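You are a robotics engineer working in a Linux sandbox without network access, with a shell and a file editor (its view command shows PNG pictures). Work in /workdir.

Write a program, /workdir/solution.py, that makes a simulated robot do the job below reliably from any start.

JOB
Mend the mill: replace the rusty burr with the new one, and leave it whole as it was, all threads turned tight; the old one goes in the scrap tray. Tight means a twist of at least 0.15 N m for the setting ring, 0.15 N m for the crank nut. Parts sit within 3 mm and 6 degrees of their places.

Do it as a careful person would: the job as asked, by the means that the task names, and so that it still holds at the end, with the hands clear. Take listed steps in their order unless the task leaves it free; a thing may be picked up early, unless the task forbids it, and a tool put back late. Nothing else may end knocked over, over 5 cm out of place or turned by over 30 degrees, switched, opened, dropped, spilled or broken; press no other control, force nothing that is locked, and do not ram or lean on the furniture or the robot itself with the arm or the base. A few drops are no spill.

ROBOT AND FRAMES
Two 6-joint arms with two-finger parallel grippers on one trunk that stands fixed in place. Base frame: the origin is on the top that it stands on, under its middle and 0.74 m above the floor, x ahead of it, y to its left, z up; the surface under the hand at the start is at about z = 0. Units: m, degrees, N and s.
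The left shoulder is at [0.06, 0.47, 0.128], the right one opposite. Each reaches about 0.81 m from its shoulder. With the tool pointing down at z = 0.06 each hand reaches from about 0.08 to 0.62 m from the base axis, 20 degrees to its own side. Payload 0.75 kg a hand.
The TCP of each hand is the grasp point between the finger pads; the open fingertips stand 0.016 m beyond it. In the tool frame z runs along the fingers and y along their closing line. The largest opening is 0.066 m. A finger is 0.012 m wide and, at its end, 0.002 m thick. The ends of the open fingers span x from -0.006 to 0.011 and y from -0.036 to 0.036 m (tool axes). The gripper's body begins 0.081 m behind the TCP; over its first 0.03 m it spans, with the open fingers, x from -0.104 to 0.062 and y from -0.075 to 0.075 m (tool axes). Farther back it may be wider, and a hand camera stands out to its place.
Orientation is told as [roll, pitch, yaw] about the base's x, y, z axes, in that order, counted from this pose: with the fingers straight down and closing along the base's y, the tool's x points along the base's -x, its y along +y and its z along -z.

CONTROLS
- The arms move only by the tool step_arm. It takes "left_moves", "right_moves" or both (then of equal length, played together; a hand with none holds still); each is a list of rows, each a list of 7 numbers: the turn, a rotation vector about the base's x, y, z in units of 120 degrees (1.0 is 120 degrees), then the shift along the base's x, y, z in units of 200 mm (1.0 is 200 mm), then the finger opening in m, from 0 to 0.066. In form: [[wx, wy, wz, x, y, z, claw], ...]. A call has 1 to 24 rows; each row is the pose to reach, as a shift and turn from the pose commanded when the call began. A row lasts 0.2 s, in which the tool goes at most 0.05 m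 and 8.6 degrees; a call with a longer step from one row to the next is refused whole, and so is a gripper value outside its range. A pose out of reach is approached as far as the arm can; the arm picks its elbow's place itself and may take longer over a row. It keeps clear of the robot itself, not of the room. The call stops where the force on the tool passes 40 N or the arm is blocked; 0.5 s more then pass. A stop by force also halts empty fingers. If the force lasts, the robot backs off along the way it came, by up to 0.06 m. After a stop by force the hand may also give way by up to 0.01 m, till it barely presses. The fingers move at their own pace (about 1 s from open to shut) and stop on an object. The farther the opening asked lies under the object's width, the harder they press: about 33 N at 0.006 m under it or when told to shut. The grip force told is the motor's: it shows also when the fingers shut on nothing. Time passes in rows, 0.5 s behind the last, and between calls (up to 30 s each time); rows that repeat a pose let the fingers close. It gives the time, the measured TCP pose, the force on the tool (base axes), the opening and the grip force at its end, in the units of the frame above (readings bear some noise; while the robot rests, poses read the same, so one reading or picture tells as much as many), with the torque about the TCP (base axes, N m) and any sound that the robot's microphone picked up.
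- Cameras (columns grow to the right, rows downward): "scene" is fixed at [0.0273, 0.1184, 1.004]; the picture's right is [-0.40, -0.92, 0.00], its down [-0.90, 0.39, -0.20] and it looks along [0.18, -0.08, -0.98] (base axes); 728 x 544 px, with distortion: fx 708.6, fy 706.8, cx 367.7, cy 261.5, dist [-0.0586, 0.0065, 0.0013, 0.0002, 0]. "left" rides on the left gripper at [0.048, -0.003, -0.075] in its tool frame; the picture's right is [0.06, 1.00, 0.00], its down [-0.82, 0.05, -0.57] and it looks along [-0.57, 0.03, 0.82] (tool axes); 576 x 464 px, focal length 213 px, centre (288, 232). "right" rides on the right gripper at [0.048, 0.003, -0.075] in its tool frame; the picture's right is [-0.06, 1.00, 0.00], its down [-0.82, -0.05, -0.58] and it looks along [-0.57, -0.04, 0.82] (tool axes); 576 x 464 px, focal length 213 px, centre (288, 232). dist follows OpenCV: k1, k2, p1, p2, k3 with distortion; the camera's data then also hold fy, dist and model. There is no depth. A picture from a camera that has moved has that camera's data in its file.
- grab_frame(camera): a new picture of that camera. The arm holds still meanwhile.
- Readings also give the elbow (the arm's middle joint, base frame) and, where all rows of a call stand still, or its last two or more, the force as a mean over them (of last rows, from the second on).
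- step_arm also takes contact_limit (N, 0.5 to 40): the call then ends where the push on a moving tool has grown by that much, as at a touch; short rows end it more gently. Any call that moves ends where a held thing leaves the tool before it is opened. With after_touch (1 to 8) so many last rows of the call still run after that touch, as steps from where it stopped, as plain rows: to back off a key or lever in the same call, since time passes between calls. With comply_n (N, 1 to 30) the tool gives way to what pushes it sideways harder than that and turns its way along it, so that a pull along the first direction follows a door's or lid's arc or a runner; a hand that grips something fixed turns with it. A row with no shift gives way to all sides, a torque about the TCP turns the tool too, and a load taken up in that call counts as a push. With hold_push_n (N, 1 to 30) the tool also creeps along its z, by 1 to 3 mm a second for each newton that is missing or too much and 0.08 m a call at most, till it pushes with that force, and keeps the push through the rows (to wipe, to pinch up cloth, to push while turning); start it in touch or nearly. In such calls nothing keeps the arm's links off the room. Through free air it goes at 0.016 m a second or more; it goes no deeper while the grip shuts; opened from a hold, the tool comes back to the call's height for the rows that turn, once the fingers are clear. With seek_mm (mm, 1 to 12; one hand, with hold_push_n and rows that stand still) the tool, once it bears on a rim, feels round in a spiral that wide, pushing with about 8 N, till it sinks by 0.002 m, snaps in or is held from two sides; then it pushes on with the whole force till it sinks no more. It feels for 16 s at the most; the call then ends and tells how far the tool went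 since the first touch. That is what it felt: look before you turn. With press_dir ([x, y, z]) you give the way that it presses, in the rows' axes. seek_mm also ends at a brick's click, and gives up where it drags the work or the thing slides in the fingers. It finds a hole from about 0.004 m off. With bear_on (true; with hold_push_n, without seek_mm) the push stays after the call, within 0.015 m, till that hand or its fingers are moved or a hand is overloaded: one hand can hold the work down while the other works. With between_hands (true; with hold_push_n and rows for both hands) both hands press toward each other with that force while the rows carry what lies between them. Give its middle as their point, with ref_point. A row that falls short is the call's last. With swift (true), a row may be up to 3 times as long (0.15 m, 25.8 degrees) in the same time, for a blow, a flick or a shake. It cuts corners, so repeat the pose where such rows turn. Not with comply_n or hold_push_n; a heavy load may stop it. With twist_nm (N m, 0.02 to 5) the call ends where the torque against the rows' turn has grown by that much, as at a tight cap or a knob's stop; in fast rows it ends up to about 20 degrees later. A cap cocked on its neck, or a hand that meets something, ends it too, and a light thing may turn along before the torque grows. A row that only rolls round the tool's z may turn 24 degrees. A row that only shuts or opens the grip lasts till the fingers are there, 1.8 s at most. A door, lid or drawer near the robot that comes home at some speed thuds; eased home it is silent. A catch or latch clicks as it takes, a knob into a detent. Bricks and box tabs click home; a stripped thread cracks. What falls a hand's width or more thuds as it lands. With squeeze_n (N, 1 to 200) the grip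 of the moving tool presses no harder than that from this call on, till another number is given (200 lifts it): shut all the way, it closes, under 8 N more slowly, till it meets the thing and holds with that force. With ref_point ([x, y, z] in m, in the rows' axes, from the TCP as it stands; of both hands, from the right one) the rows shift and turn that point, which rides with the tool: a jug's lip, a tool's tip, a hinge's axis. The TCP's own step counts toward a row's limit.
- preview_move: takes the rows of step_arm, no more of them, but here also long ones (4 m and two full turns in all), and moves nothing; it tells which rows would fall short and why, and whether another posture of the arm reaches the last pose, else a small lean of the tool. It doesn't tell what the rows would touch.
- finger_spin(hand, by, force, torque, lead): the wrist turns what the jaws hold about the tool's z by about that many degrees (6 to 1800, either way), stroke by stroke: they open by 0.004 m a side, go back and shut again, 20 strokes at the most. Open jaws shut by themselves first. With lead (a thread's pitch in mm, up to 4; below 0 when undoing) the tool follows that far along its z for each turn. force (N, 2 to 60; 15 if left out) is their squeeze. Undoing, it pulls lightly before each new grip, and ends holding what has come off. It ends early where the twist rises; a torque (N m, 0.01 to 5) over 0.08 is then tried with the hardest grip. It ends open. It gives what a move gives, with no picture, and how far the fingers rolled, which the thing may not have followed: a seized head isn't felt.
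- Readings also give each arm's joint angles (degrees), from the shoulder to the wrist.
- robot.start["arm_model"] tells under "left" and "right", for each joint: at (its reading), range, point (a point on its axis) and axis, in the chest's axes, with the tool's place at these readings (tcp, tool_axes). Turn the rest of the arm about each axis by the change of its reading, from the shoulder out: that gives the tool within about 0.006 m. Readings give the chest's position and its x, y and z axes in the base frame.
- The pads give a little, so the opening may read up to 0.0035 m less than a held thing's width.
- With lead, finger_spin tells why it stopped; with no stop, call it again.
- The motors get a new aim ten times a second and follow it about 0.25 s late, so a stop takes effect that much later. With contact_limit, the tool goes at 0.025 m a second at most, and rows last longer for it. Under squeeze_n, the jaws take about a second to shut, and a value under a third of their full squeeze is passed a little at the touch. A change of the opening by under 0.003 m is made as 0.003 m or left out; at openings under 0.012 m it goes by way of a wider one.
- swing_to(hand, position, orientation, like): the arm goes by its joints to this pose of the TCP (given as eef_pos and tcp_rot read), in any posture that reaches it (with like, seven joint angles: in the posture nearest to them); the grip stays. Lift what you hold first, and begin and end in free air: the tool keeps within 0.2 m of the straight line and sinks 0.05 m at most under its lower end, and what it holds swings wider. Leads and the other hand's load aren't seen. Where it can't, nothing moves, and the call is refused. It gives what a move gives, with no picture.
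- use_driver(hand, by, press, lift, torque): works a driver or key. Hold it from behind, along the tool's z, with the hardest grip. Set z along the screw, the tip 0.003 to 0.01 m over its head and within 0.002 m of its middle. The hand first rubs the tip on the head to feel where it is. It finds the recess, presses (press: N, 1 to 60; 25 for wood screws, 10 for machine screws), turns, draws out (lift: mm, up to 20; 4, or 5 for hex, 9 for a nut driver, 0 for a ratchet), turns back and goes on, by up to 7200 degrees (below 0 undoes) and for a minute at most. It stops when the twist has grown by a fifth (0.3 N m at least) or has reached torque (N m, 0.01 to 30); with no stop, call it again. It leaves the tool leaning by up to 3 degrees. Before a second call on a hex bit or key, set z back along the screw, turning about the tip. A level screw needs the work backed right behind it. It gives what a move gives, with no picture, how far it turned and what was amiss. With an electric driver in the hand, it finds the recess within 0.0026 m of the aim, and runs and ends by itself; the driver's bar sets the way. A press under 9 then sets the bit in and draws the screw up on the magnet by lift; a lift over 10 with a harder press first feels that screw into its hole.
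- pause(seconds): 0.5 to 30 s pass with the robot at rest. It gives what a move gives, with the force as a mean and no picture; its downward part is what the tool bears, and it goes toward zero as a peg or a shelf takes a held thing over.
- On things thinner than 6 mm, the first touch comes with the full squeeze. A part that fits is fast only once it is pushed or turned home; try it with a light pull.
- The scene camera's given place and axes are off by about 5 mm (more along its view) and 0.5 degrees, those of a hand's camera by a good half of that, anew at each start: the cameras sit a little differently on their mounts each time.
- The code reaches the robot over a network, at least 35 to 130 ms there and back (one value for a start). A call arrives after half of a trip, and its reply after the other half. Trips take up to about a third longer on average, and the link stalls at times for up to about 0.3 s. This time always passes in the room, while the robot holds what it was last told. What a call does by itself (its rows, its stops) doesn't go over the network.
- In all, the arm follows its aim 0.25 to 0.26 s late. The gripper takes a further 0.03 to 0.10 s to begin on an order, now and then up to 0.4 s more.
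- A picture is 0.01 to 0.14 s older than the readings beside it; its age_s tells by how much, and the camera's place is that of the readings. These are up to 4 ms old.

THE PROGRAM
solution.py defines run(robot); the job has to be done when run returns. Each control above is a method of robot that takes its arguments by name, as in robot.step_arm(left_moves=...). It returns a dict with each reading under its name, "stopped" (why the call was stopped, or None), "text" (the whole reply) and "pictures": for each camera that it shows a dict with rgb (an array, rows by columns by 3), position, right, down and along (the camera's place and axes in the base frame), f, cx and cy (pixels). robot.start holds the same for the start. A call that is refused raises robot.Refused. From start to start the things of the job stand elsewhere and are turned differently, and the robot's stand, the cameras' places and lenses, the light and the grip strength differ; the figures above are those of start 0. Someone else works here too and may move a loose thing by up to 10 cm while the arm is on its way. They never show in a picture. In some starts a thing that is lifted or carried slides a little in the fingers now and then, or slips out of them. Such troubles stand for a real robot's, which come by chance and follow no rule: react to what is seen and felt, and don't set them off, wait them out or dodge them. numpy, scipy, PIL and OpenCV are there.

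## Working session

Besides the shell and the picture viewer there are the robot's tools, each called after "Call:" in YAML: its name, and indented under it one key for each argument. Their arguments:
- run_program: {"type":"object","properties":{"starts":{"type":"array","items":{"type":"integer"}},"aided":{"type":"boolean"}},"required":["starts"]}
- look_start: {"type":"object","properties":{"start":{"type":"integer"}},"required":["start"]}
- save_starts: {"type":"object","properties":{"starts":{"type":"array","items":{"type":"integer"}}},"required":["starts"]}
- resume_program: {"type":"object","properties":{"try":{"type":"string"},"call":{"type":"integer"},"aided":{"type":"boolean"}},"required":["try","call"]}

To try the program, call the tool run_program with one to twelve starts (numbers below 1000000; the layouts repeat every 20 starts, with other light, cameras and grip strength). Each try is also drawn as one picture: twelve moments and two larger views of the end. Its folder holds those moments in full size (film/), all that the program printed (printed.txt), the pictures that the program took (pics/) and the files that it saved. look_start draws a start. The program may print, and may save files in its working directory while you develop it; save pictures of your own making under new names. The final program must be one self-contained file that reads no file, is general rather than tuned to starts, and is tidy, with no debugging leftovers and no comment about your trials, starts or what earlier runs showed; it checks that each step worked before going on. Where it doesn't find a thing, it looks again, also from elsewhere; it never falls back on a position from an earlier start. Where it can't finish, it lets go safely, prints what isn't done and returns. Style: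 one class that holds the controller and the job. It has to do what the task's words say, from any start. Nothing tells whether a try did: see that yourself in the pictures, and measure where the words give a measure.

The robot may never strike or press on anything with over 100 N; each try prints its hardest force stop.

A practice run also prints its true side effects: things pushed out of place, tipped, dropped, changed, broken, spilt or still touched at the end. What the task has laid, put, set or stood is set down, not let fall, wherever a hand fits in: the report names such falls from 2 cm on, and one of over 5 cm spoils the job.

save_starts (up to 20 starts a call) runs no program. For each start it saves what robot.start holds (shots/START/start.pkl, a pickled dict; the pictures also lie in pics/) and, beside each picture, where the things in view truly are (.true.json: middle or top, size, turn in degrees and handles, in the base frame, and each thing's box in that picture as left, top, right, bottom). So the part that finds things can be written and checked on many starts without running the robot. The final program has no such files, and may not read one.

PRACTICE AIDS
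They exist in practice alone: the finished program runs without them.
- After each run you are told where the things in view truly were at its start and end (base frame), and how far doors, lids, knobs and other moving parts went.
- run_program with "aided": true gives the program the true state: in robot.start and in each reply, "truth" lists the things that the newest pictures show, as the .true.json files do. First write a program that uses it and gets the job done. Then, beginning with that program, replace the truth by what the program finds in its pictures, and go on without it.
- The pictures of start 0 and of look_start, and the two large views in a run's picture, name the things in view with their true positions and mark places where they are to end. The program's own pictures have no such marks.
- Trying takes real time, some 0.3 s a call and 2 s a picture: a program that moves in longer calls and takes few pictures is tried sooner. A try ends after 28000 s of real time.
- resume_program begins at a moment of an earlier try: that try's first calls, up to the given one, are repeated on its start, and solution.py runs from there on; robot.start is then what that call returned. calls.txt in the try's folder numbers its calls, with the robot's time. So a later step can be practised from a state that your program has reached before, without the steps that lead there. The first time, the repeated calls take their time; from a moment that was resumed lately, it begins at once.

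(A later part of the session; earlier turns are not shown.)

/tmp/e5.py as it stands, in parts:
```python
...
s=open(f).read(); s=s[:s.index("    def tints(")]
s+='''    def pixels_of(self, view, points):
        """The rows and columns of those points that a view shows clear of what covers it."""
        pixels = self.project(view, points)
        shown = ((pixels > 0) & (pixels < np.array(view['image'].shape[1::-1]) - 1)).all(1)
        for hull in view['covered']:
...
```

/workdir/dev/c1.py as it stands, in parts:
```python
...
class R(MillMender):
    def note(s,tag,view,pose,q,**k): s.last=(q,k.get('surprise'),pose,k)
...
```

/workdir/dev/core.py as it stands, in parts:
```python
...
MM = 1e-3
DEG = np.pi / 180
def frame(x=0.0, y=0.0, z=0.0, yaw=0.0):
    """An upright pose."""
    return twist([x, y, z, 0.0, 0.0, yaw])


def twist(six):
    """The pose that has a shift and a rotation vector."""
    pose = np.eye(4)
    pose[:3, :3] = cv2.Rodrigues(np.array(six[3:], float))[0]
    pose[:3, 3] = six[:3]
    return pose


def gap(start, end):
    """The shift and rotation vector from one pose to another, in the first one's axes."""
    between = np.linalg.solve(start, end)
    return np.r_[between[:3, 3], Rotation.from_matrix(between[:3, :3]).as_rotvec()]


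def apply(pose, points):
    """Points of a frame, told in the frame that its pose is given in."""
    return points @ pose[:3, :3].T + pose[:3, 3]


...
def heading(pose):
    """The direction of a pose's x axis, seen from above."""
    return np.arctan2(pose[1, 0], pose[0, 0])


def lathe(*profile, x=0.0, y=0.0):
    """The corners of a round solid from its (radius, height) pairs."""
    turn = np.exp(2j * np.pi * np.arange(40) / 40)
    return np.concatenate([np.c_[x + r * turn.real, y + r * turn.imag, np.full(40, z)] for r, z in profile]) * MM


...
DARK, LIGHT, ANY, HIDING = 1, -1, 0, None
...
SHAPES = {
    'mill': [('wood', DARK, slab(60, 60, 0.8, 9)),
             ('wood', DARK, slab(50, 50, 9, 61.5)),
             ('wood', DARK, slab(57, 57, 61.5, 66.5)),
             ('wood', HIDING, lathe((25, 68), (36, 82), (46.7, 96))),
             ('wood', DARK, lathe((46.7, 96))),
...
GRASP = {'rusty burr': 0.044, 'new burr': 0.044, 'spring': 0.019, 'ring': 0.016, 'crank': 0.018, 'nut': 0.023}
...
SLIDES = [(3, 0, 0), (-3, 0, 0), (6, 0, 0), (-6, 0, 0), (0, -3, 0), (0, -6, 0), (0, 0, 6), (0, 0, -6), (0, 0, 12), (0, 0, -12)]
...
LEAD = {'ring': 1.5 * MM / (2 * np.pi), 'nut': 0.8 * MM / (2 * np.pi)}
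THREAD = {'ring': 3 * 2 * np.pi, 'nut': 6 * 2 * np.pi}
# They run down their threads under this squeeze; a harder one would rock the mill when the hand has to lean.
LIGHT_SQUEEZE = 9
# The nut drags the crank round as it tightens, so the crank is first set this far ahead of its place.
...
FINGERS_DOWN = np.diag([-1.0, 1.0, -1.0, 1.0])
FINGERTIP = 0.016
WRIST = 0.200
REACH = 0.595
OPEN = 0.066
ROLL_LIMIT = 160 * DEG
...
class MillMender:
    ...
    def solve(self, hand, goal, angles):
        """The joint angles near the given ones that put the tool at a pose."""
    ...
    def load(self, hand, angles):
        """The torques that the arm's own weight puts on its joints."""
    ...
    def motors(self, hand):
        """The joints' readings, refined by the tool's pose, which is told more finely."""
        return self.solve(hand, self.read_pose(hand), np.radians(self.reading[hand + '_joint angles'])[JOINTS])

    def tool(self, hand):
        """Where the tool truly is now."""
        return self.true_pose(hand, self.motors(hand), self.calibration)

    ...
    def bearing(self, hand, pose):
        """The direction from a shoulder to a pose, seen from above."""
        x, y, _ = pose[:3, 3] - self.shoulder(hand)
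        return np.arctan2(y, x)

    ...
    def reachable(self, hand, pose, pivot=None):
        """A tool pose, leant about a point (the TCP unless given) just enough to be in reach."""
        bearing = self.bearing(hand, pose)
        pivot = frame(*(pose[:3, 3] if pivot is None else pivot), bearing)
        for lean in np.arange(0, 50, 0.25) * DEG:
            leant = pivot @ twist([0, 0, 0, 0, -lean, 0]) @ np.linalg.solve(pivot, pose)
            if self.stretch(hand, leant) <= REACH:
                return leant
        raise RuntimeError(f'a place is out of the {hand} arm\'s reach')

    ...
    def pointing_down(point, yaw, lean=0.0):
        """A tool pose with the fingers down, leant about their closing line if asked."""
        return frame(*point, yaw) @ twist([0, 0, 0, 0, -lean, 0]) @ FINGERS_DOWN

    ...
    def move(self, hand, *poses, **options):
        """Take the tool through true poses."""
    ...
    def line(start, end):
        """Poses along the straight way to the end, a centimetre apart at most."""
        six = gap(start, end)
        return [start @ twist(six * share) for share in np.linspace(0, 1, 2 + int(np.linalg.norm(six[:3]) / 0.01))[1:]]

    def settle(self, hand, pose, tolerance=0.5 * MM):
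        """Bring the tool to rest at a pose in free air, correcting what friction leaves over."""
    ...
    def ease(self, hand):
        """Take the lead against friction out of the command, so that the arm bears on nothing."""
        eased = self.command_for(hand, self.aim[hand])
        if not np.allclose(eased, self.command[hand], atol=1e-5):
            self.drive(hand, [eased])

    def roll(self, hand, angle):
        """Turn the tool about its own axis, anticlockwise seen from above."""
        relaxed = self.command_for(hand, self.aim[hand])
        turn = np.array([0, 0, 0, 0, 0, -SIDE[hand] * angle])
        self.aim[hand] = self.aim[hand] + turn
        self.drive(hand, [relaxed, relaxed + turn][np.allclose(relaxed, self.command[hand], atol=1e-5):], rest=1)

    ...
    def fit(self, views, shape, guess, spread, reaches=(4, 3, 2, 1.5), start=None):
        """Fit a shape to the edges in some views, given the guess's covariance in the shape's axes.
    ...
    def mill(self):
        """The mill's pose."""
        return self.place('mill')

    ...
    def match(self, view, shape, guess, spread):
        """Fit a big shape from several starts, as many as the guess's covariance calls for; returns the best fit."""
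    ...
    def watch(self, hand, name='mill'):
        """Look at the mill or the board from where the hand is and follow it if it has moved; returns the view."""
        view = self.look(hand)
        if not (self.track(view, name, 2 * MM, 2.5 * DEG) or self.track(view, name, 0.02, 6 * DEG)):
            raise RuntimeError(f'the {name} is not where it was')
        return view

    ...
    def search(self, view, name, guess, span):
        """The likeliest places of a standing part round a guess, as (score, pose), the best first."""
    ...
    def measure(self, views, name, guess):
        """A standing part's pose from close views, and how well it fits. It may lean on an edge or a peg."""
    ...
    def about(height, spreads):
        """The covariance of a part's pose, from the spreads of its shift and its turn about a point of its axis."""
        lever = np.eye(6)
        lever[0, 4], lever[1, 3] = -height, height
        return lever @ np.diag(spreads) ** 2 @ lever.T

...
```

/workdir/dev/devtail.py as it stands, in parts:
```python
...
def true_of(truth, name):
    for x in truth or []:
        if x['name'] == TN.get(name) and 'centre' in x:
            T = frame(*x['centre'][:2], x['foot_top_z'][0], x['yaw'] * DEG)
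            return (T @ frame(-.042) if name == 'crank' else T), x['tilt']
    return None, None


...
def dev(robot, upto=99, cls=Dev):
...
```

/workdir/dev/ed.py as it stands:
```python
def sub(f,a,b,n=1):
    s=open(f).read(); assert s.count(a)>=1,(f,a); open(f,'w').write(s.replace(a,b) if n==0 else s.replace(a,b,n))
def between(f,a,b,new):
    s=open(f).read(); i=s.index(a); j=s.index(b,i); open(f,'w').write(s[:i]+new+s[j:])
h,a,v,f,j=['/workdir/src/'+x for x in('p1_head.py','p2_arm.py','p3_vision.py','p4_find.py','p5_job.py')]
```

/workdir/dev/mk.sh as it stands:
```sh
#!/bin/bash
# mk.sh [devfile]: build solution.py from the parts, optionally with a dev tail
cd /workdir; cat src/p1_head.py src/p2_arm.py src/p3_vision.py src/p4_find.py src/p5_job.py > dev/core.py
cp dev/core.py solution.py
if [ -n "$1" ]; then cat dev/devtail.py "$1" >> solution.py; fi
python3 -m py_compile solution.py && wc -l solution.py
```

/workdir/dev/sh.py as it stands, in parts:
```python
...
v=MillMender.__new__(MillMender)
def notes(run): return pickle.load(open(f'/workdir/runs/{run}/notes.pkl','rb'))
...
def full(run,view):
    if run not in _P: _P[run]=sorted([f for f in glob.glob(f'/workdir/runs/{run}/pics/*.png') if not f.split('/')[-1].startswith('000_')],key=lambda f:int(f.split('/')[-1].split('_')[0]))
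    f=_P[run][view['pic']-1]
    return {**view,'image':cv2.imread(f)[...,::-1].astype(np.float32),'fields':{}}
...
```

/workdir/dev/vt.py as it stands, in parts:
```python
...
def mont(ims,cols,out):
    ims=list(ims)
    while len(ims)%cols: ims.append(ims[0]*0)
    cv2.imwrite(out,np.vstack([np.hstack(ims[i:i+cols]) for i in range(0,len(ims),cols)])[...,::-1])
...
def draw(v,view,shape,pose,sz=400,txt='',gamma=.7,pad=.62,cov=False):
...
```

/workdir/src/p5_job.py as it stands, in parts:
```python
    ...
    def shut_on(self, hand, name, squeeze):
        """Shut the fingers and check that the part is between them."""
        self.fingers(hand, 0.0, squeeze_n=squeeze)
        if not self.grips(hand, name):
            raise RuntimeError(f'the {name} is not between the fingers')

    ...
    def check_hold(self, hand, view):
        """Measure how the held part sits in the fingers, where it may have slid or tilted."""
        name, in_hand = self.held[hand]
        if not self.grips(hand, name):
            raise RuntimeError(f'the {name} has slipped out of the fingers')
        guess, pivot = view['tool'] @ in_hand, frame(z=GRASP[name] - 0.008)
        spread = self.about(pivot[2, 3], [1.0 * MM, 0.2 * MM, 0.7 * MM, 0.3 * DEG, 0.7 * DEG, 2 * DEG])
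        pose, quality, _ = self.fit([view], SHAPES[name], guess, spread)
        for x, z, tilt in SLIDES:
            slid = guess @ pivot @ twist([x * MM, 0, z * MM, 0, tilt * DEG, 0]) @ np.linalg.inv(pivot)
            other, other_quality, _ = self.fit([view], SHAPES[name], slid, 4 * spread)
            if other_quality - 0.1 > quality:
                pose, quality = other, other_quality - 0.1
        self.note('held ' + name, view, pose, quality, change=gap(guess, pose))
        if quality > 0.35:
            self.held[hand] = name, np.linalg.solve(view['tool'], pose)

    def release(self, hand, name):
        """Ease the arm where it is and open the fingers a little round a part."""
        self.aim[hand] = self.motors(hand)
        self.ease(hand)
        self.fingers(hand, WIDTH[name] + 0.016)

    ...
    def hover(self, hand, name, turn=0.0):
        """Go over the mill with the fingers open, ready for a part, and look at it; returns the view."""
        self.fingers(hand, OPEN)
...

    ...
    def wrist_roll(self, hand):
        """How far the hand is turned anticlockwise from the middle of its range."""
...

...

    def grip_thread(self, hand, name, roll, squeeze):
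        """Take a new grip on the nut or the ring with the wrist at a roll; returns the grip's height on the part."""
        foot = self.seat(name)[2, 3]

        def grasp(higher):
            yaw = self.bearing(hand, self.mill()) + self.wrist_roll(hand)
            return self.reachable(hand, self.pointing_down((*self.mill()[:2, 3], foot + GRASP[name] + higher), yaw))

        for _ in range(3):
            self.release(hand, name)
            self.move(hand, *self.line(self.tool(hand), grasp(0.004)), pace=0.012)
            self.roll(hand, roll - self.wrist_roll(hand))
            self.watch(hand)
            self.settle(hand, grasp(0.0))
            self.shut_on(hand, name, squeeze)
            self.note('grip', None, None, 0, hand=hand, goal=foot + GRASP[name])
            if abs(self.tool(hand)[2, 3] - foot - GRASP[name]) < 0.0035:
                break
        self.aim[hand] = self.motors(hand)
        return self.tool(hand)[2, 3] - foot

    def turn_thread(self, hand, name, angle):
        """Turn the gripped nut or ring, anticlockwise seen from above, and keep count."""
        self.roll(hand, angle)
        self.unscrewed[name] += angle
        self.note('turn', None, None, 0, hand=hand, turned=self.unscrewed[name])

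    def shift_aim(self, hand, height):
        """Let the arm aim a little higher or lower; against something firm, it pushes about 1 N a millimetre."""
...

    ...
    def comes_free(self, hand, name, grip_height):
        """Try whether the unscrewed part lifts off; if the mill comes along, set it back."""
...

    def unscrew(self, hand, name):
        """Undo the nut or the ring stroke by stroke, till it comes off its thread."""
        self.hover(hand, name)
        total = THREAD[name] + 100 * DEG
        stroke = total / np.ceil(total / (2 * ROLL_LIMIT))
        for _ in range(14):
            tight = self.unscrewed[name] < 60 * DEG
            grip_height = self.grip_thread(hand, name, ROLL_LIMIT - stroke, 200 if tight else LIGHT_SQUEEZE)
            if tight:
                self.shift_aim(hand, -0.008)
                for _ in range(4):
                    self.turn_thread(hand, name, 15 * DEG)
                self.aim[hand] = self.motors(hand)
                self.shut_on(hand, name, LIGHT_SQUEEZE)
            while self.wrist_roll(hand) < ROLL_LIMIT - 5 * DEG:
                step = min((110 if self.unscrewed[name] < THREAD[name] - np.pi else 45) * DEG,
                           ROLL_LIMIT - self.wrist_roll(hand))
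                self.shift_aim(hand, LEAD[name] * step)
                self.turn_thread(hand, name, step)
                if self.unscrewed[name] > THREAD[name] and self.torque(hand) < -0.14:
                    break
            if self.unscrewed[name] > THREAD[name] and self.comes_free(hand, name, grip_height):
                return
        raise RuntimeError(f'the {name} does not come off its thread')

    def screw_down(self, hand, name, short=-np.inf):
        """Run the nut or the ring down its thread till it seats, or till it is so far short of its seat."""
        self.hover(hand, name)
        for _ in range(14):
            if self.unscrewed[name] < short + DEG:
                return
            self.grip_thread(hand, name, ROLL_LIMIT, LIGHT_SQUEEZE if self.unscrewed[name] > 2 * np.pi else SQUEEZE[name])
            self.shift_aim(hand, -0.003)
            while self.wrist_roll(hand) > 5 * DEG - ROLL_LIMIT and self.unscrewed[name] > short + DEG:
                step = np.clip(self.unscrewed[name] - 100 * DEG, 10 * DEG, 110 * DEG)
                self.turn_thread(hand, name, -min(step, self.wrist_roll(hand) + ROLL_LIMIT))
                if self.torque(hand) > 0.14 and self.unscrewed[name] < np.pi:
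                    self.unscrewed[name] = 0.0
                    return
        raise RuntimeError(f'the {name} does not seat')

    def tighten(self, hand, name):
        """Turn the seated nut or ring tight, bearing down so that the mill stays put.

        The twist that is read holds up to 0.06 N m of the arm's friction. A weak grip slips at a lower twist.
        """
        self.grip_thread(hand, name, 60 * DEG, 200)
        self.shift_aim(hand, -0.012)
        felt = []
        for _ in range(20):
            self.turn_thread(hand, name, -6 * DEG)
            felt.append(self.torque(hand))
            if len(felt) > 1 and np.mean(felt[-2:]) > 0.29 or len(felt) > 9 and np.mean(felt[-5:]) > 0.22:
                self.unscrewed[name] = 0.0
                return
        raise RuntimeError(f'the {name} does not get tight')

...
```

View /workdir/v/a.png

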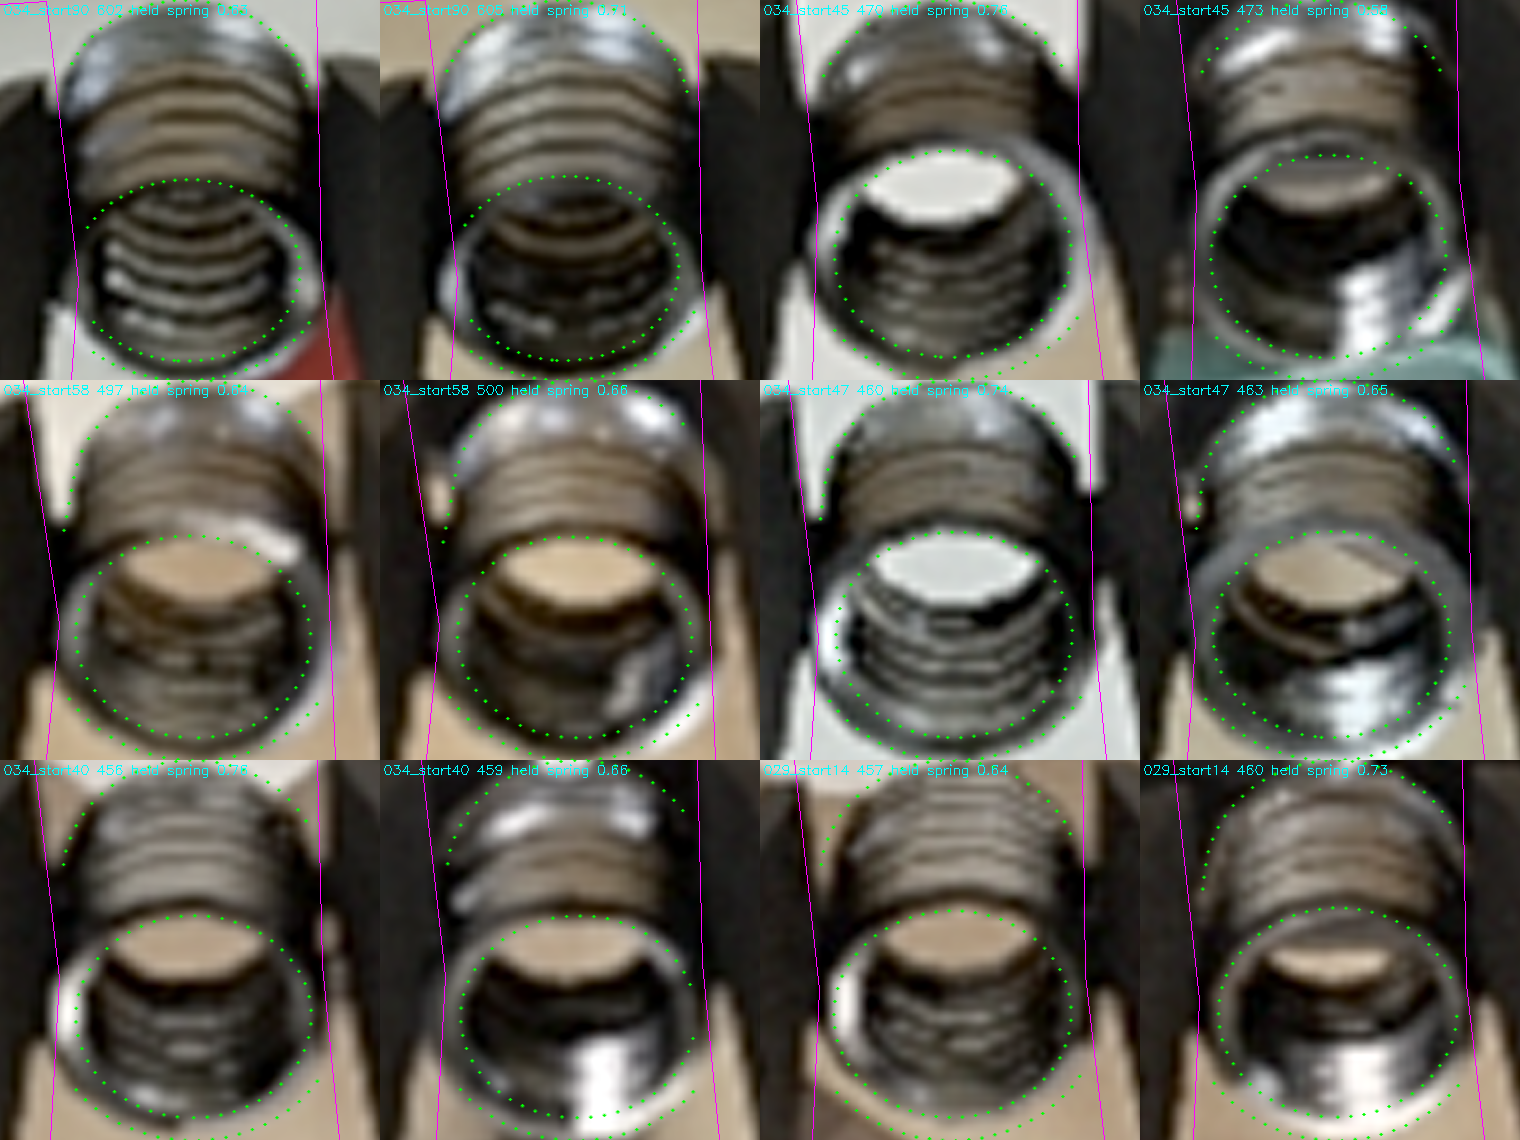

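```bash
cd /workdir; cat > dev/spr.py <<'E'
import sys; sys.argv=sys.argv[:1]
exec(open('/workdir/dev/sh.py').read().split("if __name__")[0])
import re,os
S=[]
for d in sorted(glob.glob('/workdir/runs/029_*')+glob.glob('/workdir/runs/034_*')):
    run=d.split('/')[-1]; ch={}
    step=None
    for l in open(d+'/log.txt'):
        if '=====' in l: step=l; first=True
        m=re.match(r'\s*(\d+) .*held spring .*change \[(.*?)\]',l)
        if m and first: ch[int(m[1])]=(np.array(m[2].split(),float)/U,'put on' in step); first=False
    for n in notes(run):
        if n['tag']=='held spring' and n['view']['call'] in ch:
            c,on=ch[n['view']['call']]
            S.append((run,full(run,n['view']),n['pose']@np.linalg.inv(twist(c)),on))
print(len(S))
def hold(view,guess,shape,name='spring'):
    pivot=frame(z=GRASP[name]-0.008)
    spread = v.about(pivot[2, 3], [1.0 * MM, 0.2 * MM, 0.7 * MM, 0.3 * DEG, 0.7 * DEG, 2 * DEG])
    pose, quality, _ = v.fit([view], shape, guess, spread); alt=0
    for x, z, tilt in SLIDES:
        slid = guess @ pivot @ twist([x * MM, 0, z * MM, 0, tilt * DEG, 0]) @ np.linalg.inv(pivot)
        other, oq, _ = v.fit([view], shape, slid, 4 * spread)
        if oq - 0.1 > quality: pose, quality, alt = other, oq - 0.1, 1
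    return np.r_[(gap(guess,pose)*U)[[0,2,4]],quality,alt]
np.set_printoptions(precision=2)
for ro,top,rb,zb,con in [(7.45,15.5,6,15.5,ANY),(7.45,15.5,5.6,15.5,ANY),(7.45,15.5,5.6,14.6,ANY),(7.45,15.5,5.4,14.6,ANY),(7.45,15,5.6,15,DARK),(7.6,15,5.6,15,ANY),(7.45,16,5.6,16,ANY),(7.45,15.5,None,0,0)]:
    shape=[('coil', ANY, lathe((ro, 0), (ro, top)))]+([('bore', con, lathe((rb, zb)))] if rb else [])
    R=np.array([hold(view,g,shape) for _,view,g,on in S]); on=np.array([s[3] for s in S])
    print((ro,top,rb,zb,con),'on: mean',R[on].mean(0),'sd',R[on].std(0)[:3],'max',np.abs(R[on]).max(0)[:3],'| off: mean',R[~on].mean(0),'sd',R[~on].std(0)[:3],flush=True)
E
python3 dev/spr.py
```

```text
48
(7.45, 15.5, 6, 15.5, 0) on: mean [ 2.09 -1.87 -2.76  0.68  0.79] sd [ 0.92  1.63  3.97] max [  4.51   4.48  11.01] | off: mean [ 0.65 -0.73 -1.19  0.57  0.50] sd [ 1.03  1.50  5.05]
(7.45, 15.5, 5.6, 15.5, 0) on: mean [ 1.74 -1.48 -2.16  0.68  0.62] sd [ 1.03  1.50  3.23] max [ 4.44  4.63  9.63] | off: mean [ 0.95 -1.28 -3.22  0.62  0.67] sd [ 1.79  1.32  4.62]
(7.45, 15.5, 5.6, 14.6, 0) on: mean [ 1.91 -1.78 -1.72  0.67  0.62] sd [ 0.73  2.03  2.75] max [ 3.21  5.42  7.08] | off: mean [ 0.51 -1.34  0.59  0.62  0.79] sd [ 1.59  1.18  5.91]
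(7.45, 15.5, 5.4, 14.6, 0) on: mean [ 1.95 -1.95 -1.72  0.69  0.58] sd [ 0.82  1.72  2.28] max [ 3.31  4.58  7.50] | off: mean [ 0.51 -1.07  0.11  0.64  0.46] sd [ 1.17  0.91  3.57]
(7.45, 15, 5.6, 15, 1) on: mean [ 1.72 -0.96 -4.68  0.62  0.79] sd [ 0.97  1.66  3.43] max [ 3.66  4.86  8.95] | off: mean [ 1.00 -1.00 -1.11  0.57  0.42] sd [ 0.71  1.36  3.51]
(7.6, 15, 5.6, 15, 0) on: mean [ 2.03 -1.69 -2.59  0.67  0.67] sd [ 1.04  1.71  3.37] max [  3.64   5.58  12.24] | off: mean [ 0.60 -0.87 -2.30  0.63  0.71] sd [ 1.96  0.68  5.23]
(7.45, 16, 5.6, 16, 0) on: mean [ 2.03 -2.14 -3.03  0.66  0.75] sd [ 1.24  1.69  3.54] max [  4.49   5.30  11.64] | off: mean [ 0.91 -1.34 -4.12  0.60  0.67] sd [ 2.00  1.25  4.39]
(7.45, 15.5, None, 0, 0) on: mean [ 1.99 -1.81 -3.67  0.81  0.75] sd [ 0.78  1.90  4.69] max [  3.65   4.79  12.29] | off: mean [ 0.92 -0.45 -6.33  0.66  0.75] sd [ 0.85  1.12  4.93]
```

```bash
cd /workdir; cat > dev/spr2.py <<'E'
exec(open('/workdir/dev/spr.py').read().split("def hold")[0])
ims=[]
for run,view,g,on in [s for s in S if s[3]][::2]:
    im=draw(v,{**view,'covered':[]},[('coil', ANY, lathe((7.45, 0), (7.45, 15.5))),('bore', ANY, lathe((6, 15.5)))],g,380,f"{run} {view['call']}",pad=.7)
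    ims.append(im)
mont(ims,4,'/workdir/v/a.png')
E
python3 dev/spr2.py; grep -h -o '"name": "mill spring".*' -r shots/0/ | head -2; python3 - <<'E'
import pickle
N=pickle.load(open('/workdir/runs/034_start90/notes.pkl','rb'))
for n in N:
    if n['tag'] in('held spring','inspected spring','sits spring'):
        print(n['tag'],n['view']['call'],[x for x in n['view']['truth'] if 'spring' in x['name']]); 
        if n['view']['call']>605: break
E
```

```text
48
held spring 394 [{'name': 'mill spring', 'centre': [0.412, -0.008, 0.179], 'size': [0.016, 0.015, 0.016], 'yaw': 144.0, 'tilt': 0, 'foot_top_z': [0.171, 0.187]}]
held spring 397 [{'name': 'mill spring', 'centre': [0.39, -0.234, 0.081], 'size': [0.016, 0.015, 0.016], 'yaw': 96.0, 'tilt': 5, 'foot_top_z': [0.073, 0.09]}]
inspected spring 549 [{'name': 'mill spring', 'centre': [0.39, -0.232, 0.016], 'size': [0.016, 0.015, 0.016], 'yaw': 95.0, 'tilt': 0, 'foot_top_z': [0.008, 0.024]}]
inspected spring 586 [{'name': 'mill spring', 'centre': [0.309, -0.262, 0.016], 'size': [0.016, 0.015, 0.016], 'yaw': 88.0, 'tilt': 0, 'foot_top_z': [0.008, 0.024]}]
held spring 602 [{'name': 'mill spring', 'centre': [0.308, -0.263, 0.102], 'size': [0.016, 0.015, 0.016], 'yaw': 91.0, 'tilt': 1, 'foot_top_z': [0.094, 0.11]}]
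held spring 605 [{'name': 'mill spring', 'centre': [0.412, -0.01, 0.196], 'size': [0.016, 0.015, 0.016], 'yaw': -166.0, 'tilt': 1, 'foot_top_z': [0.188, 0.204]}]
held spring 615 [{'name': 'mill spring', 'centre': [0.411, -0.009, 0.177], 'size': [0.016, 0.015, 0.016], 'yaw': -166.0, 'tilt': 1, 'foot_top_z': [0.169, 0.185]}]
```

View /workdir/v/a.png

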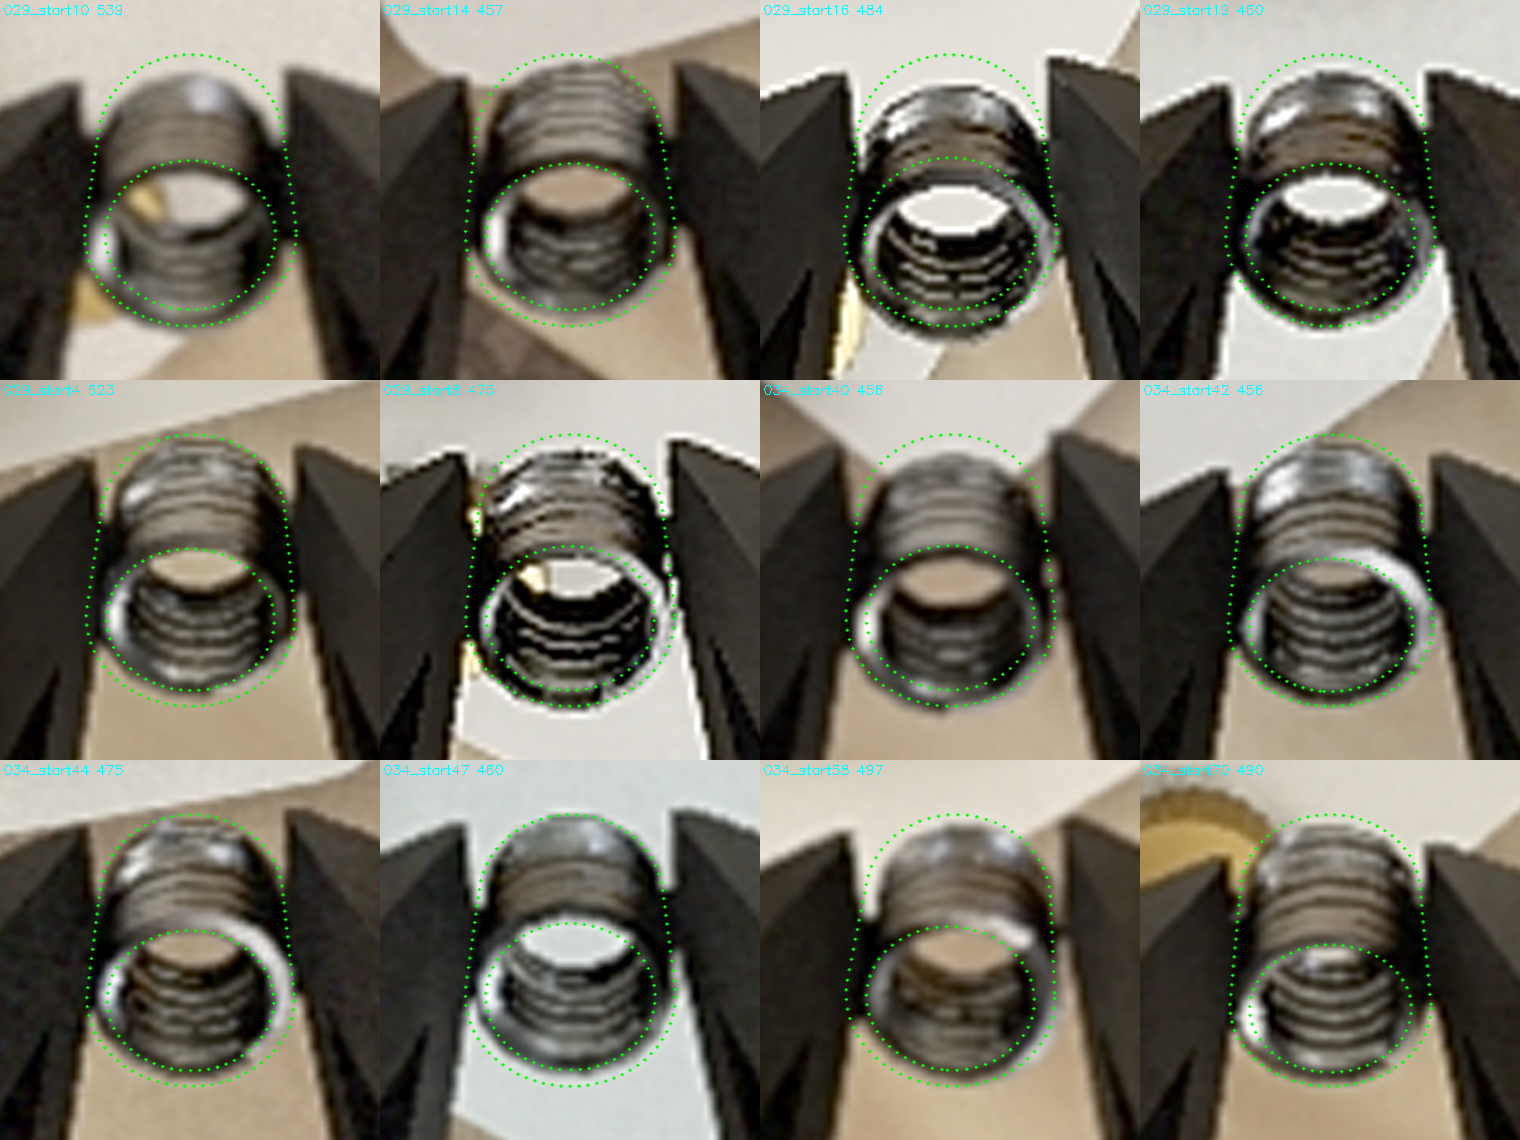

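```bash
cd /workdir; cat > dev/spr3.py <<'E'
src=open('/workdir/dev/spr.py').read()
exec(src.split("for ro,top")[0])
import itertools
on=np.array([s[3] for s in S])
def nominal(view,guess,shape):
    spread = v.about(GRASP['spring']-.008, [1.0 * MM, 0.2 * MM, 0.7 * MM, 0.3 * DEG, 0.7 * DEG, 2 * DEG])
    pose,q,_=v.fit([view], shape, guess, spread); return np.r_[(gap(guess,pose)*U)[[0,2,4]],q]
res=[]
for ro,lo,top,rb,zb in itertools.product((6.9,7.2),(1,2,3),(14,15),(4.9,5.2,5.5),(14,15)):
    shape=[('coil', ANY, lathe((ro, lo), (ro, top))),('bore', ANY, lathe((rb, zb)))]
    R=np.array([nominal(view,g,shape) for _,view,g,o in S if o])
    res.append((R[:,3].mean(),(ro,lo,top,rb,zb),R.mean(0),R.std(0)))
for r in sorted(res,key=lambda r:-r[0])[:14]: print(r[1:])
E
time python3 dev/spr3.py
```

```text
48
((7.2, 1, 15, 5.2, 14), array([ 0.29, -0.06,  0.10,  0.72]), array([ 0.60,  0.53,  0.36,  0.10]))
((7.2, 1, 15, 5.5, 15), array([ 0.28, -0.03, -0.08,  0.70]), array([ 0.63,  0.61,  0.28,  0.10]))
((7.2, 2, 15, 5.5, 15), array([-0.10,  0.28,  0.23,  0.70]), array([ 0.55,  0.50,  0.52,  0.10]))
((7.2, 1, 15, 5.2, 15), array([ 0.23,  0.01, -0.40,  0.69]), array([ 0.61,  0.46,  0.38,  0.11]))
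((7.2, 2, 15, 5.2, 15), array([-0.14,  0.26,  0.03,  0.69]), array([ 0.59,  0.42,  0.24,  0.12]))
((6.9, 1, 15, 5.2, 14), array([-0.13,  0.56,  0.44,  0.69]), array([ 0.60,  0.60,  0.48,  0.10]))
((7.2, 1, 15, 4.9, 14), array([ 0.22, -0.02, -0.29,  0.69]), array([ 0.58,  0.52,  0.28,  0.10]))
((7.2, 2, 15, 5.2, 14), array([-0.05,  0.22,  0.39,  0.69]), array([ 0.56,  0.50,  0.38,  0.10]))
((6.9, 1, 15, 5.5, 15), array([-0.15,  0.58,  0.26,  0.68]), array([ 0.61,  0.57,  0.46,  0.10]))
((7.2, 1, 15, 5.5, 14), array([ 0.36, -0.19,  0.23,  0.68]), array([ 0.59,  0.44,  0.51,  0.09]))
((6.9, 1, 15, 5.2, 15), array([-0.12,  0.44,  0.03,  0.68]), array([ 0.64,  0.46,  0.27,  0.08]))
((7.2, 1, 14, 5.2, 14), array([ 0.15,  0.42,  0.14,  0.68]), array([ 0.56,  0.49,  0.28,  0.11]))
((7.2, 2, 14, 5.2, 15), array([-0.11,  0.37,  0.10,  0.68]), array([ 0.57,  0.44,  0.26,  0.10]))
((7.2, 2, 15, 4.9, 14), array([-0.13,  0.25,  0.09,  0.67]), array([ 0.57,  0.47,  0.34,  0.09]))
real	0m9.036s
user	0m9.108s
sys	0m0.084s
```

```bash
cd /workdir; cat > dev/spr4.py <<'E'
src=open('/workdir/dev/spr.py').read()
exec(src.split("for ro,top")[0])
on=np.array([s[3] for s in S])
old=SHAPES['spring']; new=[('coil', ANY, lathe((7.2, 1.2), (7.2, 15))),('bore', ANY, lathe((5.3, 14.3)))]
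R=np.array([hold(view,g,new) for _,view,g,o in S])
print('on',R[on].mean(0),R[on].std(0),'off',R[~on].mean(0),R[~on].std(0))
for s,r in zip(S,R):
    if r[4]: print(s[0],s[3],r)
for shape in (old,new):
    SHAPES['spring']=shape; out=defaultdict(list) if 0 else {}
    for d in sorted(glob.glob('/workdir/runs/029_*')+glob.glob('/workdir/runs/034_*')):
        run=d.split('/')[-1]
        for n in notes(run):
            if not n['tag'].endswith('spring') or n['tag'].startswith('held'): continue
            T=true_of(n['view']['truth'],'spring')[0]
            if T is None: continue
            view=full(run,n['view'])
            if n['tag']=='inspected spring':
                p,q=v.measure([full(run,x) for x in n['views']],'spring',frame(*n['pose'][:2,3],.008,heading(n['pose'])))
                out.setdefault('measure',[]).append(np.r_[q,(p[:3,3]-n['pose'][:3,3])*1e3,(p[2,3]-.008)*1e3])
            elif n['tag']=='sits spring':
                seat=frame(*n['cal'][30:32],.112,n['cal'][32]); spread = np.diag([1 * MM, 1 * MM, 2 * MM, 1 * DEG, 3 * DEG, 3 * DEG]) ** 2
                p,q,_=v.fit([view],shape,seat,spread); out.setdefault('sits',[]).append(np.r_[q,(gap(seat,p)*U)[:3]])
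            elif n['q']>0.1:
                sc,p=v.search(view,'spring',frame(*n['pose'][:2,3],.008),.025)[0]
                out.setdefault(n['tag'],[]).append(np.r_[sc,(p[:3,3]-n['pose'][:3,3])*1e3])
    for k,x in out.items(): x=np.array(x); print(k,len(x),'mean',x.mean(0),'sd',x.std(0),'minq %.2f'%x[:,0].min())
E
time python3 dev/spr4.py
```

```text
48
on [ 0.45 -0.33  0.22  0.73  0.21] [ 0.92  0.77  0.72  0.08  0.41] off [ 0.02 -0.14  0.02  0.65  0.33] [ 0.96  0.60  4.14  0.06  0.47]
029_start13 False [  1.98  -0.72 -11.99   0.53   1.00]
029_start14 False [-0.15  0.40 -5.90  0.64  1.00]
029_start15 True [ 1.64 -2.41  1.54  0.61  1.00]
029_start17 True [ 3.48 -1.35 -1.59  0.52  1.00]
029_start19 True [ 1.21 -1.32  0.97  0.71  1.00]
029_start4 False [-0.41 -0.98  5.28  0.59  1.00]
029_start4 True [ 0.05 -1.18  1.89  0.70  1.00]
029_start6 False [-0.50  0.64  4.26  0.60  1.00]
029_start9 False [-3.48  0.94 11.80  0.58  1.00]
034_start43 False [ 0.81 -0.31  0.04  0.65  1.00]
034_start45 False [ 1.19 -1.88 -1.39  0.57  1.00]
034_start58 True [ 0.56 -1.11  0.52  0.68  1.00]
034_start70 False [ 0.09  0.61 -6.49  0.63  1.00]
inspect spring 28 mean [ 0.39 -0.02 -0.08 -0.25] sd [ 0.05  0.12  0.24  0.59] minq 0.24
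measure 28 mean [ 0.57 -0.49  0.35 -0.31  0.24] sd [ 0.12  2.28  2.74  1.08  1.21] minq 0.04
sits 24 mean [ 0.58  0.12 -0.33 -0.20] sd [ 0.07  0.71  0.71  0.72] minq 0.47
spring 2 mean [ 0.39 -0.10  0.06  0.21] sd [ 0.08  0.02  0.04  0.08] minq 0.32
inspect spring 28 mean [ 0.38  0.23  0.74  1.71] sd [ 0.06  0.33  0.54  1.63] minq 0.26
measure 28 mean [ 0.68 -0.34  0.73 -0.42  0.14] sd [ 0.14  2.21  2.39  0.78  0.59] minq 0.04
sits 24 mean [ 0.63  0.10 -0.15  0.51] sd [ 0.08  0.54  0.39  1.08] minq 0.42
spring 2 mean [ 0.32 -0.12  0.40 -0.69] sd [ 0.06  0.12  0.02  0.39] minq 0.26
real	0m16.380s
user	0m15.562s
sys	0m0.726s
```

```bash
cd /workdir; python3 - <<'E'
exec(open('/workdir/dev/ed.py').read())
sub(h,"lathe((7.45, 0), (7.45, 15.5))","lathe((7.2, 1.2), (7.2, 15))")
sub(h,"lathe((6, 15.5))","lathe((5.3, 14.3))")
sub(h,"FINGERTIP = 0.016\n","FINGERTIP = 0.016\nPADS = np.array([0.0, 0.0, 0.009])\n")
sub(h,"LIGHT_SQUEEZE = 9","LIGHT_SQUEEZE = 10")
sub(a,'leant about a point (the TCP unless given)','leant about a point (the pads\' middle unless given)')
sub(a,"pivot = frame(*(pose[:3, 3] if pivot is None else pivot), bearing)","pivot = frame(*(apply(pose, PADS) if pivot is None else pivot), bearing)")
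sub(j,"""            if other_quality - 0.1 > quality:
                pose, quality = other, other_quality - 0.1""","""            if other_quality - 0.15 > quality:
                pose, quality = other, other_quality - 0.15""")
sub(j,'''        """Shut the fingers and check that the part is between them."""
''','''        """Shut the fingers and check that the part is between them."""
        self.ease(hand)
''')
between(j,"    def grip_thread(","    def turn_thread(",'''    def grip_thread(self, hand, name, roll, squeeze):
        """Take a new grip on the nut or the ring with the wrist at a roll; returns the grip's height on the part.

        A grip off the wrist's axis would drag the mill round, so it is taken again. It centres best with
        the fingers closing across the arm, the way that the arm yields most easily.
        """
        height = self.seat(name)[2, 3] + GRASP[name]

        def grasp(higher):
            yaw = self.bearing(hand, self.mill()) + roll
            return self.reachable(hand, self.pointing_down((*self.mill()[:2, 3], height + higher), yaw))

        for _ in range(4):
            self.release(hand, name)
            self.roll(hand, roll - self.wrist_roll(hand))
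            self.move(hand, *self.line(self.tool(hand), grasp(0.002)), pace=0.012)
            self.watch(hand)
            self.settle(hand, grasp(0.0))
            self.aim[hand] = self.motors(hand)
            self.shut_on(hand, name, squeeze)
            back, _, down = apply(np.linalg.solve(grasp(0.0), self.tool(hand)), PADS) - PADS
            self.note('grip', None, None, 0, hand=hand, goal=height, back=back * 1e3, down=down * 1e3)
            if -0.0018 < back < 0.0012 and abs(down) < 0.003:
                break
        self.aim[hand] = self.motors(hand)
        return self.tool(hand)[2, 3] - self.seat(name)[2, 3]

''')
between(j,"    def unscrew(","    def screw_down(",'''    def unscrew(self, hand, name):
        """Undo the nut or the ring stroke by stroke, till it comes off its thread."""
        self.hover(hand, name)
        for _ in range(14):
            tight = self.unscrewed[name] < 60 * DEG
            goal = max(THREAD[name] + 90 * DEG, self.unscrewed[name] + 50 * DEG)
            grip_height = self.grip_thread(hand, name, -ROLL_LIMIT, 200 if tight else LIGHT_SQUEEZE)
            if tight:
                self.shift_aim(hand, -0.008)
                for _ in range(4):
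                    self.turn_thread(hand, name, 15 * DEG)
                self.aim[hand] = self.motors(hand)
                self.shut_on(hand, name, LIGHT_SQUEEZE)
            while (step := min(ROLL_LIMIT - self.wrist_roll(hand), goal - self.unscrewed[name], 110 * DEG)) > DEG:
                self.shift_aim(hand, LEAD[name] * step)
                self.turn_thread(hand, name, step)
            if self.unscrewed[name] > THREAD[name] + 30 * DEG and self.comes_free(hand, name, grip_height):
                return
        raise RuntimeError(f'the {name} does not come off its thread')

''')
sub(j,"self.shift_aim(hand, -0.003)\n","self.shift_aim(hand, -0.005)\n")
sub(j,"self.grip_thread(hand, name, 60 * DEG, 200)","self.grip_thread(hand, name, 15 * DEG, 200)")
E
grep -n "def release" -A6 src/p5_job.py; python3 --version
cat > dev/t2.py <<'E'


def run(robot):
    dev(robot, 4)
E
dev/mk.sh dev/t2.py
```

```text
249:    def release(self, hand, name):
250-        """Ease the arm where it is and open the fingers a little round a part."""
251-        self.aim[hand] = self.motors(hand)
252-        self.ease(hand)
253-        self.fingers(hand, WIDTH[name] + 0.016)
254-
255-    def let_go(self, hand):
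Python 3.13.15
1589 solution.py
```

```bash
cd /workdir; python3 - <<'E'
exec(open('/workdir/dev/ed.py').read())
sub(j,"""        def grasp(higher):
            yaw = self.bearing(hand, self.mill()) + roll
""","""        def grasp(higher=0.0, turn=roll):
            yaw = self.bearing(hand, self.mill()) + turn
""")
sub(j,"""            self.roll(hand, roll - self.wrist_roll(hand))
            self.move(hand, *self.line(self.tool(hand), grasp(0.002)), pace=0.012)
""","""            self.move(hand, *self.line(self.tool(hand), grasp(0.002, self.wrist_roll(hand))), pace=0.012)
            self.roll(hand, roll - self.wrist_roll(hand))
""")
sub(j,"grasp(0.0)","grasp()",0)
E
cat > dev/t2.py <<'E'


def run(robot):
    dev(robot, 4)
E
dev/mk.sh dev/t2.py
```

```text
1589 solution.py
```

Call:
run_program:
  starts: [90,50,42,41]
  aided: true

```text
start 90: the program ran to its end; ended at 550 s after 472 calls; force stops 0; side effects: none; picture: runs/037_start90/film.png
truly, at the start (base frame, m): spice mill box middle [0.373, -0.006, 0.08], turned 110.0 degrees; new burr middle [0.322, -0.179, 0.029], turned -177.0 degrees; mill crank middle [0.359, 0.033, 0.157], turned 110.0 degrees; setting ring middle [0.373, -0.006, 0.132], turned 110.0 degrees; crank nut middle [0.373, -0.006, 0.161], turned 110.0 degrees; rusty burr middle [0.373, -0.006, 0.091], turned 110.0 degrees; scrap tray top [0.346, 0.183, 0.004], turned 126.0 degrees; scrap tray middle [0.346, 0.183, 0.012], turned 126.0 degrees; mill parts board middle [0.366, -0.291, 0.009], turned 77.0 degrees
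truly, at the end (base frame, m): spice mill box middle [0.39, -0.009, 0.08], turned 124.0 degrees; new burr middle [0.322, -0.179, 0.029], turned -177.0 degrees; mill spring middle [0.389, -0.009, 0.12], turned 124.0 degrees; mill crank middle [0.329, -0.338, 0.028], turned 25.0 degrees; setting ring middle [0.444, -0.226, 0.013], turned 93.0 degrees; crank nut middle [0.408, -0.381, 0.02], turned -43.0 degrees; rusty burr middle [0.389, -0.009, 0.091], turned 124.0 degrees; scrap tray top [0.346, 0.183, 0.004], turned 126.0 degrees; mill parts board middle [0.366, -0.291, 0.009], turned 77.0 degrees; scrap tray middle [0.346, 0.183, 0.012], turned 126.0 degrees

start 50: the program ran to its end; ended at 619 s after 489 calls; force stops 0; side effects: none; picture: runs/037_start50/film.png
truly, at the start (base frame, m): spice mill box middle [0.373, -0.006, 0.08], turned 110.0 degrees; new burr middle [0.322, -0.179, 0.029], turned -177.0 degrees; mill crank middle [0.359, 0.033, 0.157], turned 110.0 degrees; setting ring middle [0.373, -0.006, 0.132], turned 110.0 degrees; crank nut middle [0.373, -0.006, 0.161], turned 110.0 degrees; rusty burr middle [0.373, -0.006, 0.091], turned 110.0 degrees; scrap tray top [0.346, 0.182, 0.004], turned 126.0 degrees; scrap tray middle [0.346, 0.182, 0.012], turned 126.0 degrees; mill parts board middle [0.366, -0.291, 0.009], turned 77.0 degrees
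truly, at the end (base frame, m): spice mill box middle [0.389, -0.009, 0.08], turned 125.0 degrees; new burr middle [0.322, -0.179, 0.029], turned -177.0 degrees; mill spring middle [0.389, -0.009, 0.12], turned 126.0 degrees; mill crank middle [0.331, -0.337, 0.028], turned 25.0 degrees; setting ring middle [0.444, -0.226, 0.013], turned 127.0 degrees; crank nut middle [0.409, -0.381, 0.02], turned -39.0 degrees; rusty burr middle [0.389, -0.009, 0.091], turned 126.0 degrees; scrap tray top [0.346, 0.182, 0.004], turned 126.0 degrees; mill parts board middle [0.366, -0.291, 0.009], turned 77.0 degrees; scrap tray middle [0.346, 0.182, 0.012], turned 126.0 degrees
recover at call 401

start 42: the program ran to its end; ended at 401 s after 301 calls; force stops 0; side effects: none; picture: runs/037_start42/film.png
truly, at the start (base frame, m): spice mill box middle [0.34, 0.001, 0.08], turned 111.0 degrees; new burr middle [0.268, -0.258, 0.029], turned 140.0 degrees; mill crank middle [0.326, 0.041, 0.157], turned 111.0 degrees; setting ring middle [0.34, 0.001, 0.132], turned 111.0 degrees; crank nut middle [0.34, 0.001, 0.161], turned 111.0 degrees; rusty burr middle [0.34, 0.001, 0.091], turned 111.0 degrees; scrap tray top [0.314, 0.158, 0.004], turned 89.0 degrees; scrap tray middle [0.314, 0.158, 0.012], turned 89.0 degrees; mill parts board middle [0.294, -0.275, 0.009], turned 84.0 degrees
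truly, at the end (base frame, m): spice mill box middle [0.345, 0.0, 0.08], turned 118.0 degrees; new burr middle [0.266, -0.261, 0.029], turned 142.0 degrees; mill spring middle [0.345, 0.0, 0.12], turned 118.0 degrees; mill crank middle [0.269, -0.333, 0.028], turned 11.0 degrees; setting ring middle [0.361, -0.202, 0.013], turned 138.0 degrees; crank nut middle [0.346, -0.362, 0.02], turned -32.0 degrees; rusty burr middle [0.345, 0.0, 0.091], turned 118.0 degrees; scrap tray top [0.314, 0.158, 0.004], turned 89.0 degrees; mill parts board middle [0.293, -0.278, 0.009], turned 85.0 degrees; scrap tray middle [0.314, 0.158, 0.012], turned 89.0 degrees

start 41: the program ran to its end; ended at 366 s after 289 calls; force stops 0; side effects: none; picture: runs/037_start41/film.png
truly, at the start (base frame, m): spice mill box middle [0.265, -0.03, 0.08], turned 73.0 degrees; new burr middle [0.318, -0.282, 0.029], turned 8.0 degrees; mill crank middle [0.278, 0.011, 0.157], turned 73.0 degrees; setting ring middle [0.265, -0.03, 0.132], turned 73.0 degrees; crank nut middle [0.265, -0.03, 0.161], turned 73.0 degrees; rusty burr middle [0.265, -0.03, 0.091], turned 73.0 degrees; scrap tray top [0.288, 0.174, 0.004], turned 70.0 degrees; scrap tray middle [0.288, 0.174, 0.012], turned 70.0 degrees; mill parts board middle [0.32, -0.264, 0.009], turned 123.0 degrees
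truly, at the end (base frame, m): spice mill box middle [0.266, -0.03, 0.08], turned 73.0 degrees; new burr middle [0.319, -0.282, 0.029], turned 8.0 degrees; mill spring middle [0.266, -0.03, 0.12], turned 73.0 degrees; mill crank middle [0.265, -0.214, 0.028], turned 51.0 degrees; setting ring middle [0.315, -0.364, 0.013], turned 98.0 degrees; crank nut middle [0.415, -0.298, 0.02], turned -41.0 degrees; rusty burr middle [0.266, -0.03, 0.091], turned 73.0 degrees; scrap tray top [0.288, 0.174, 0.004], turned 70.0 degrees; mill parts board middle [0.321, -0.264, 0.009], turned 123.0 degrees; scrap tray middle [0.288, 0.174, 0.012], turned 70.0 degrees
```

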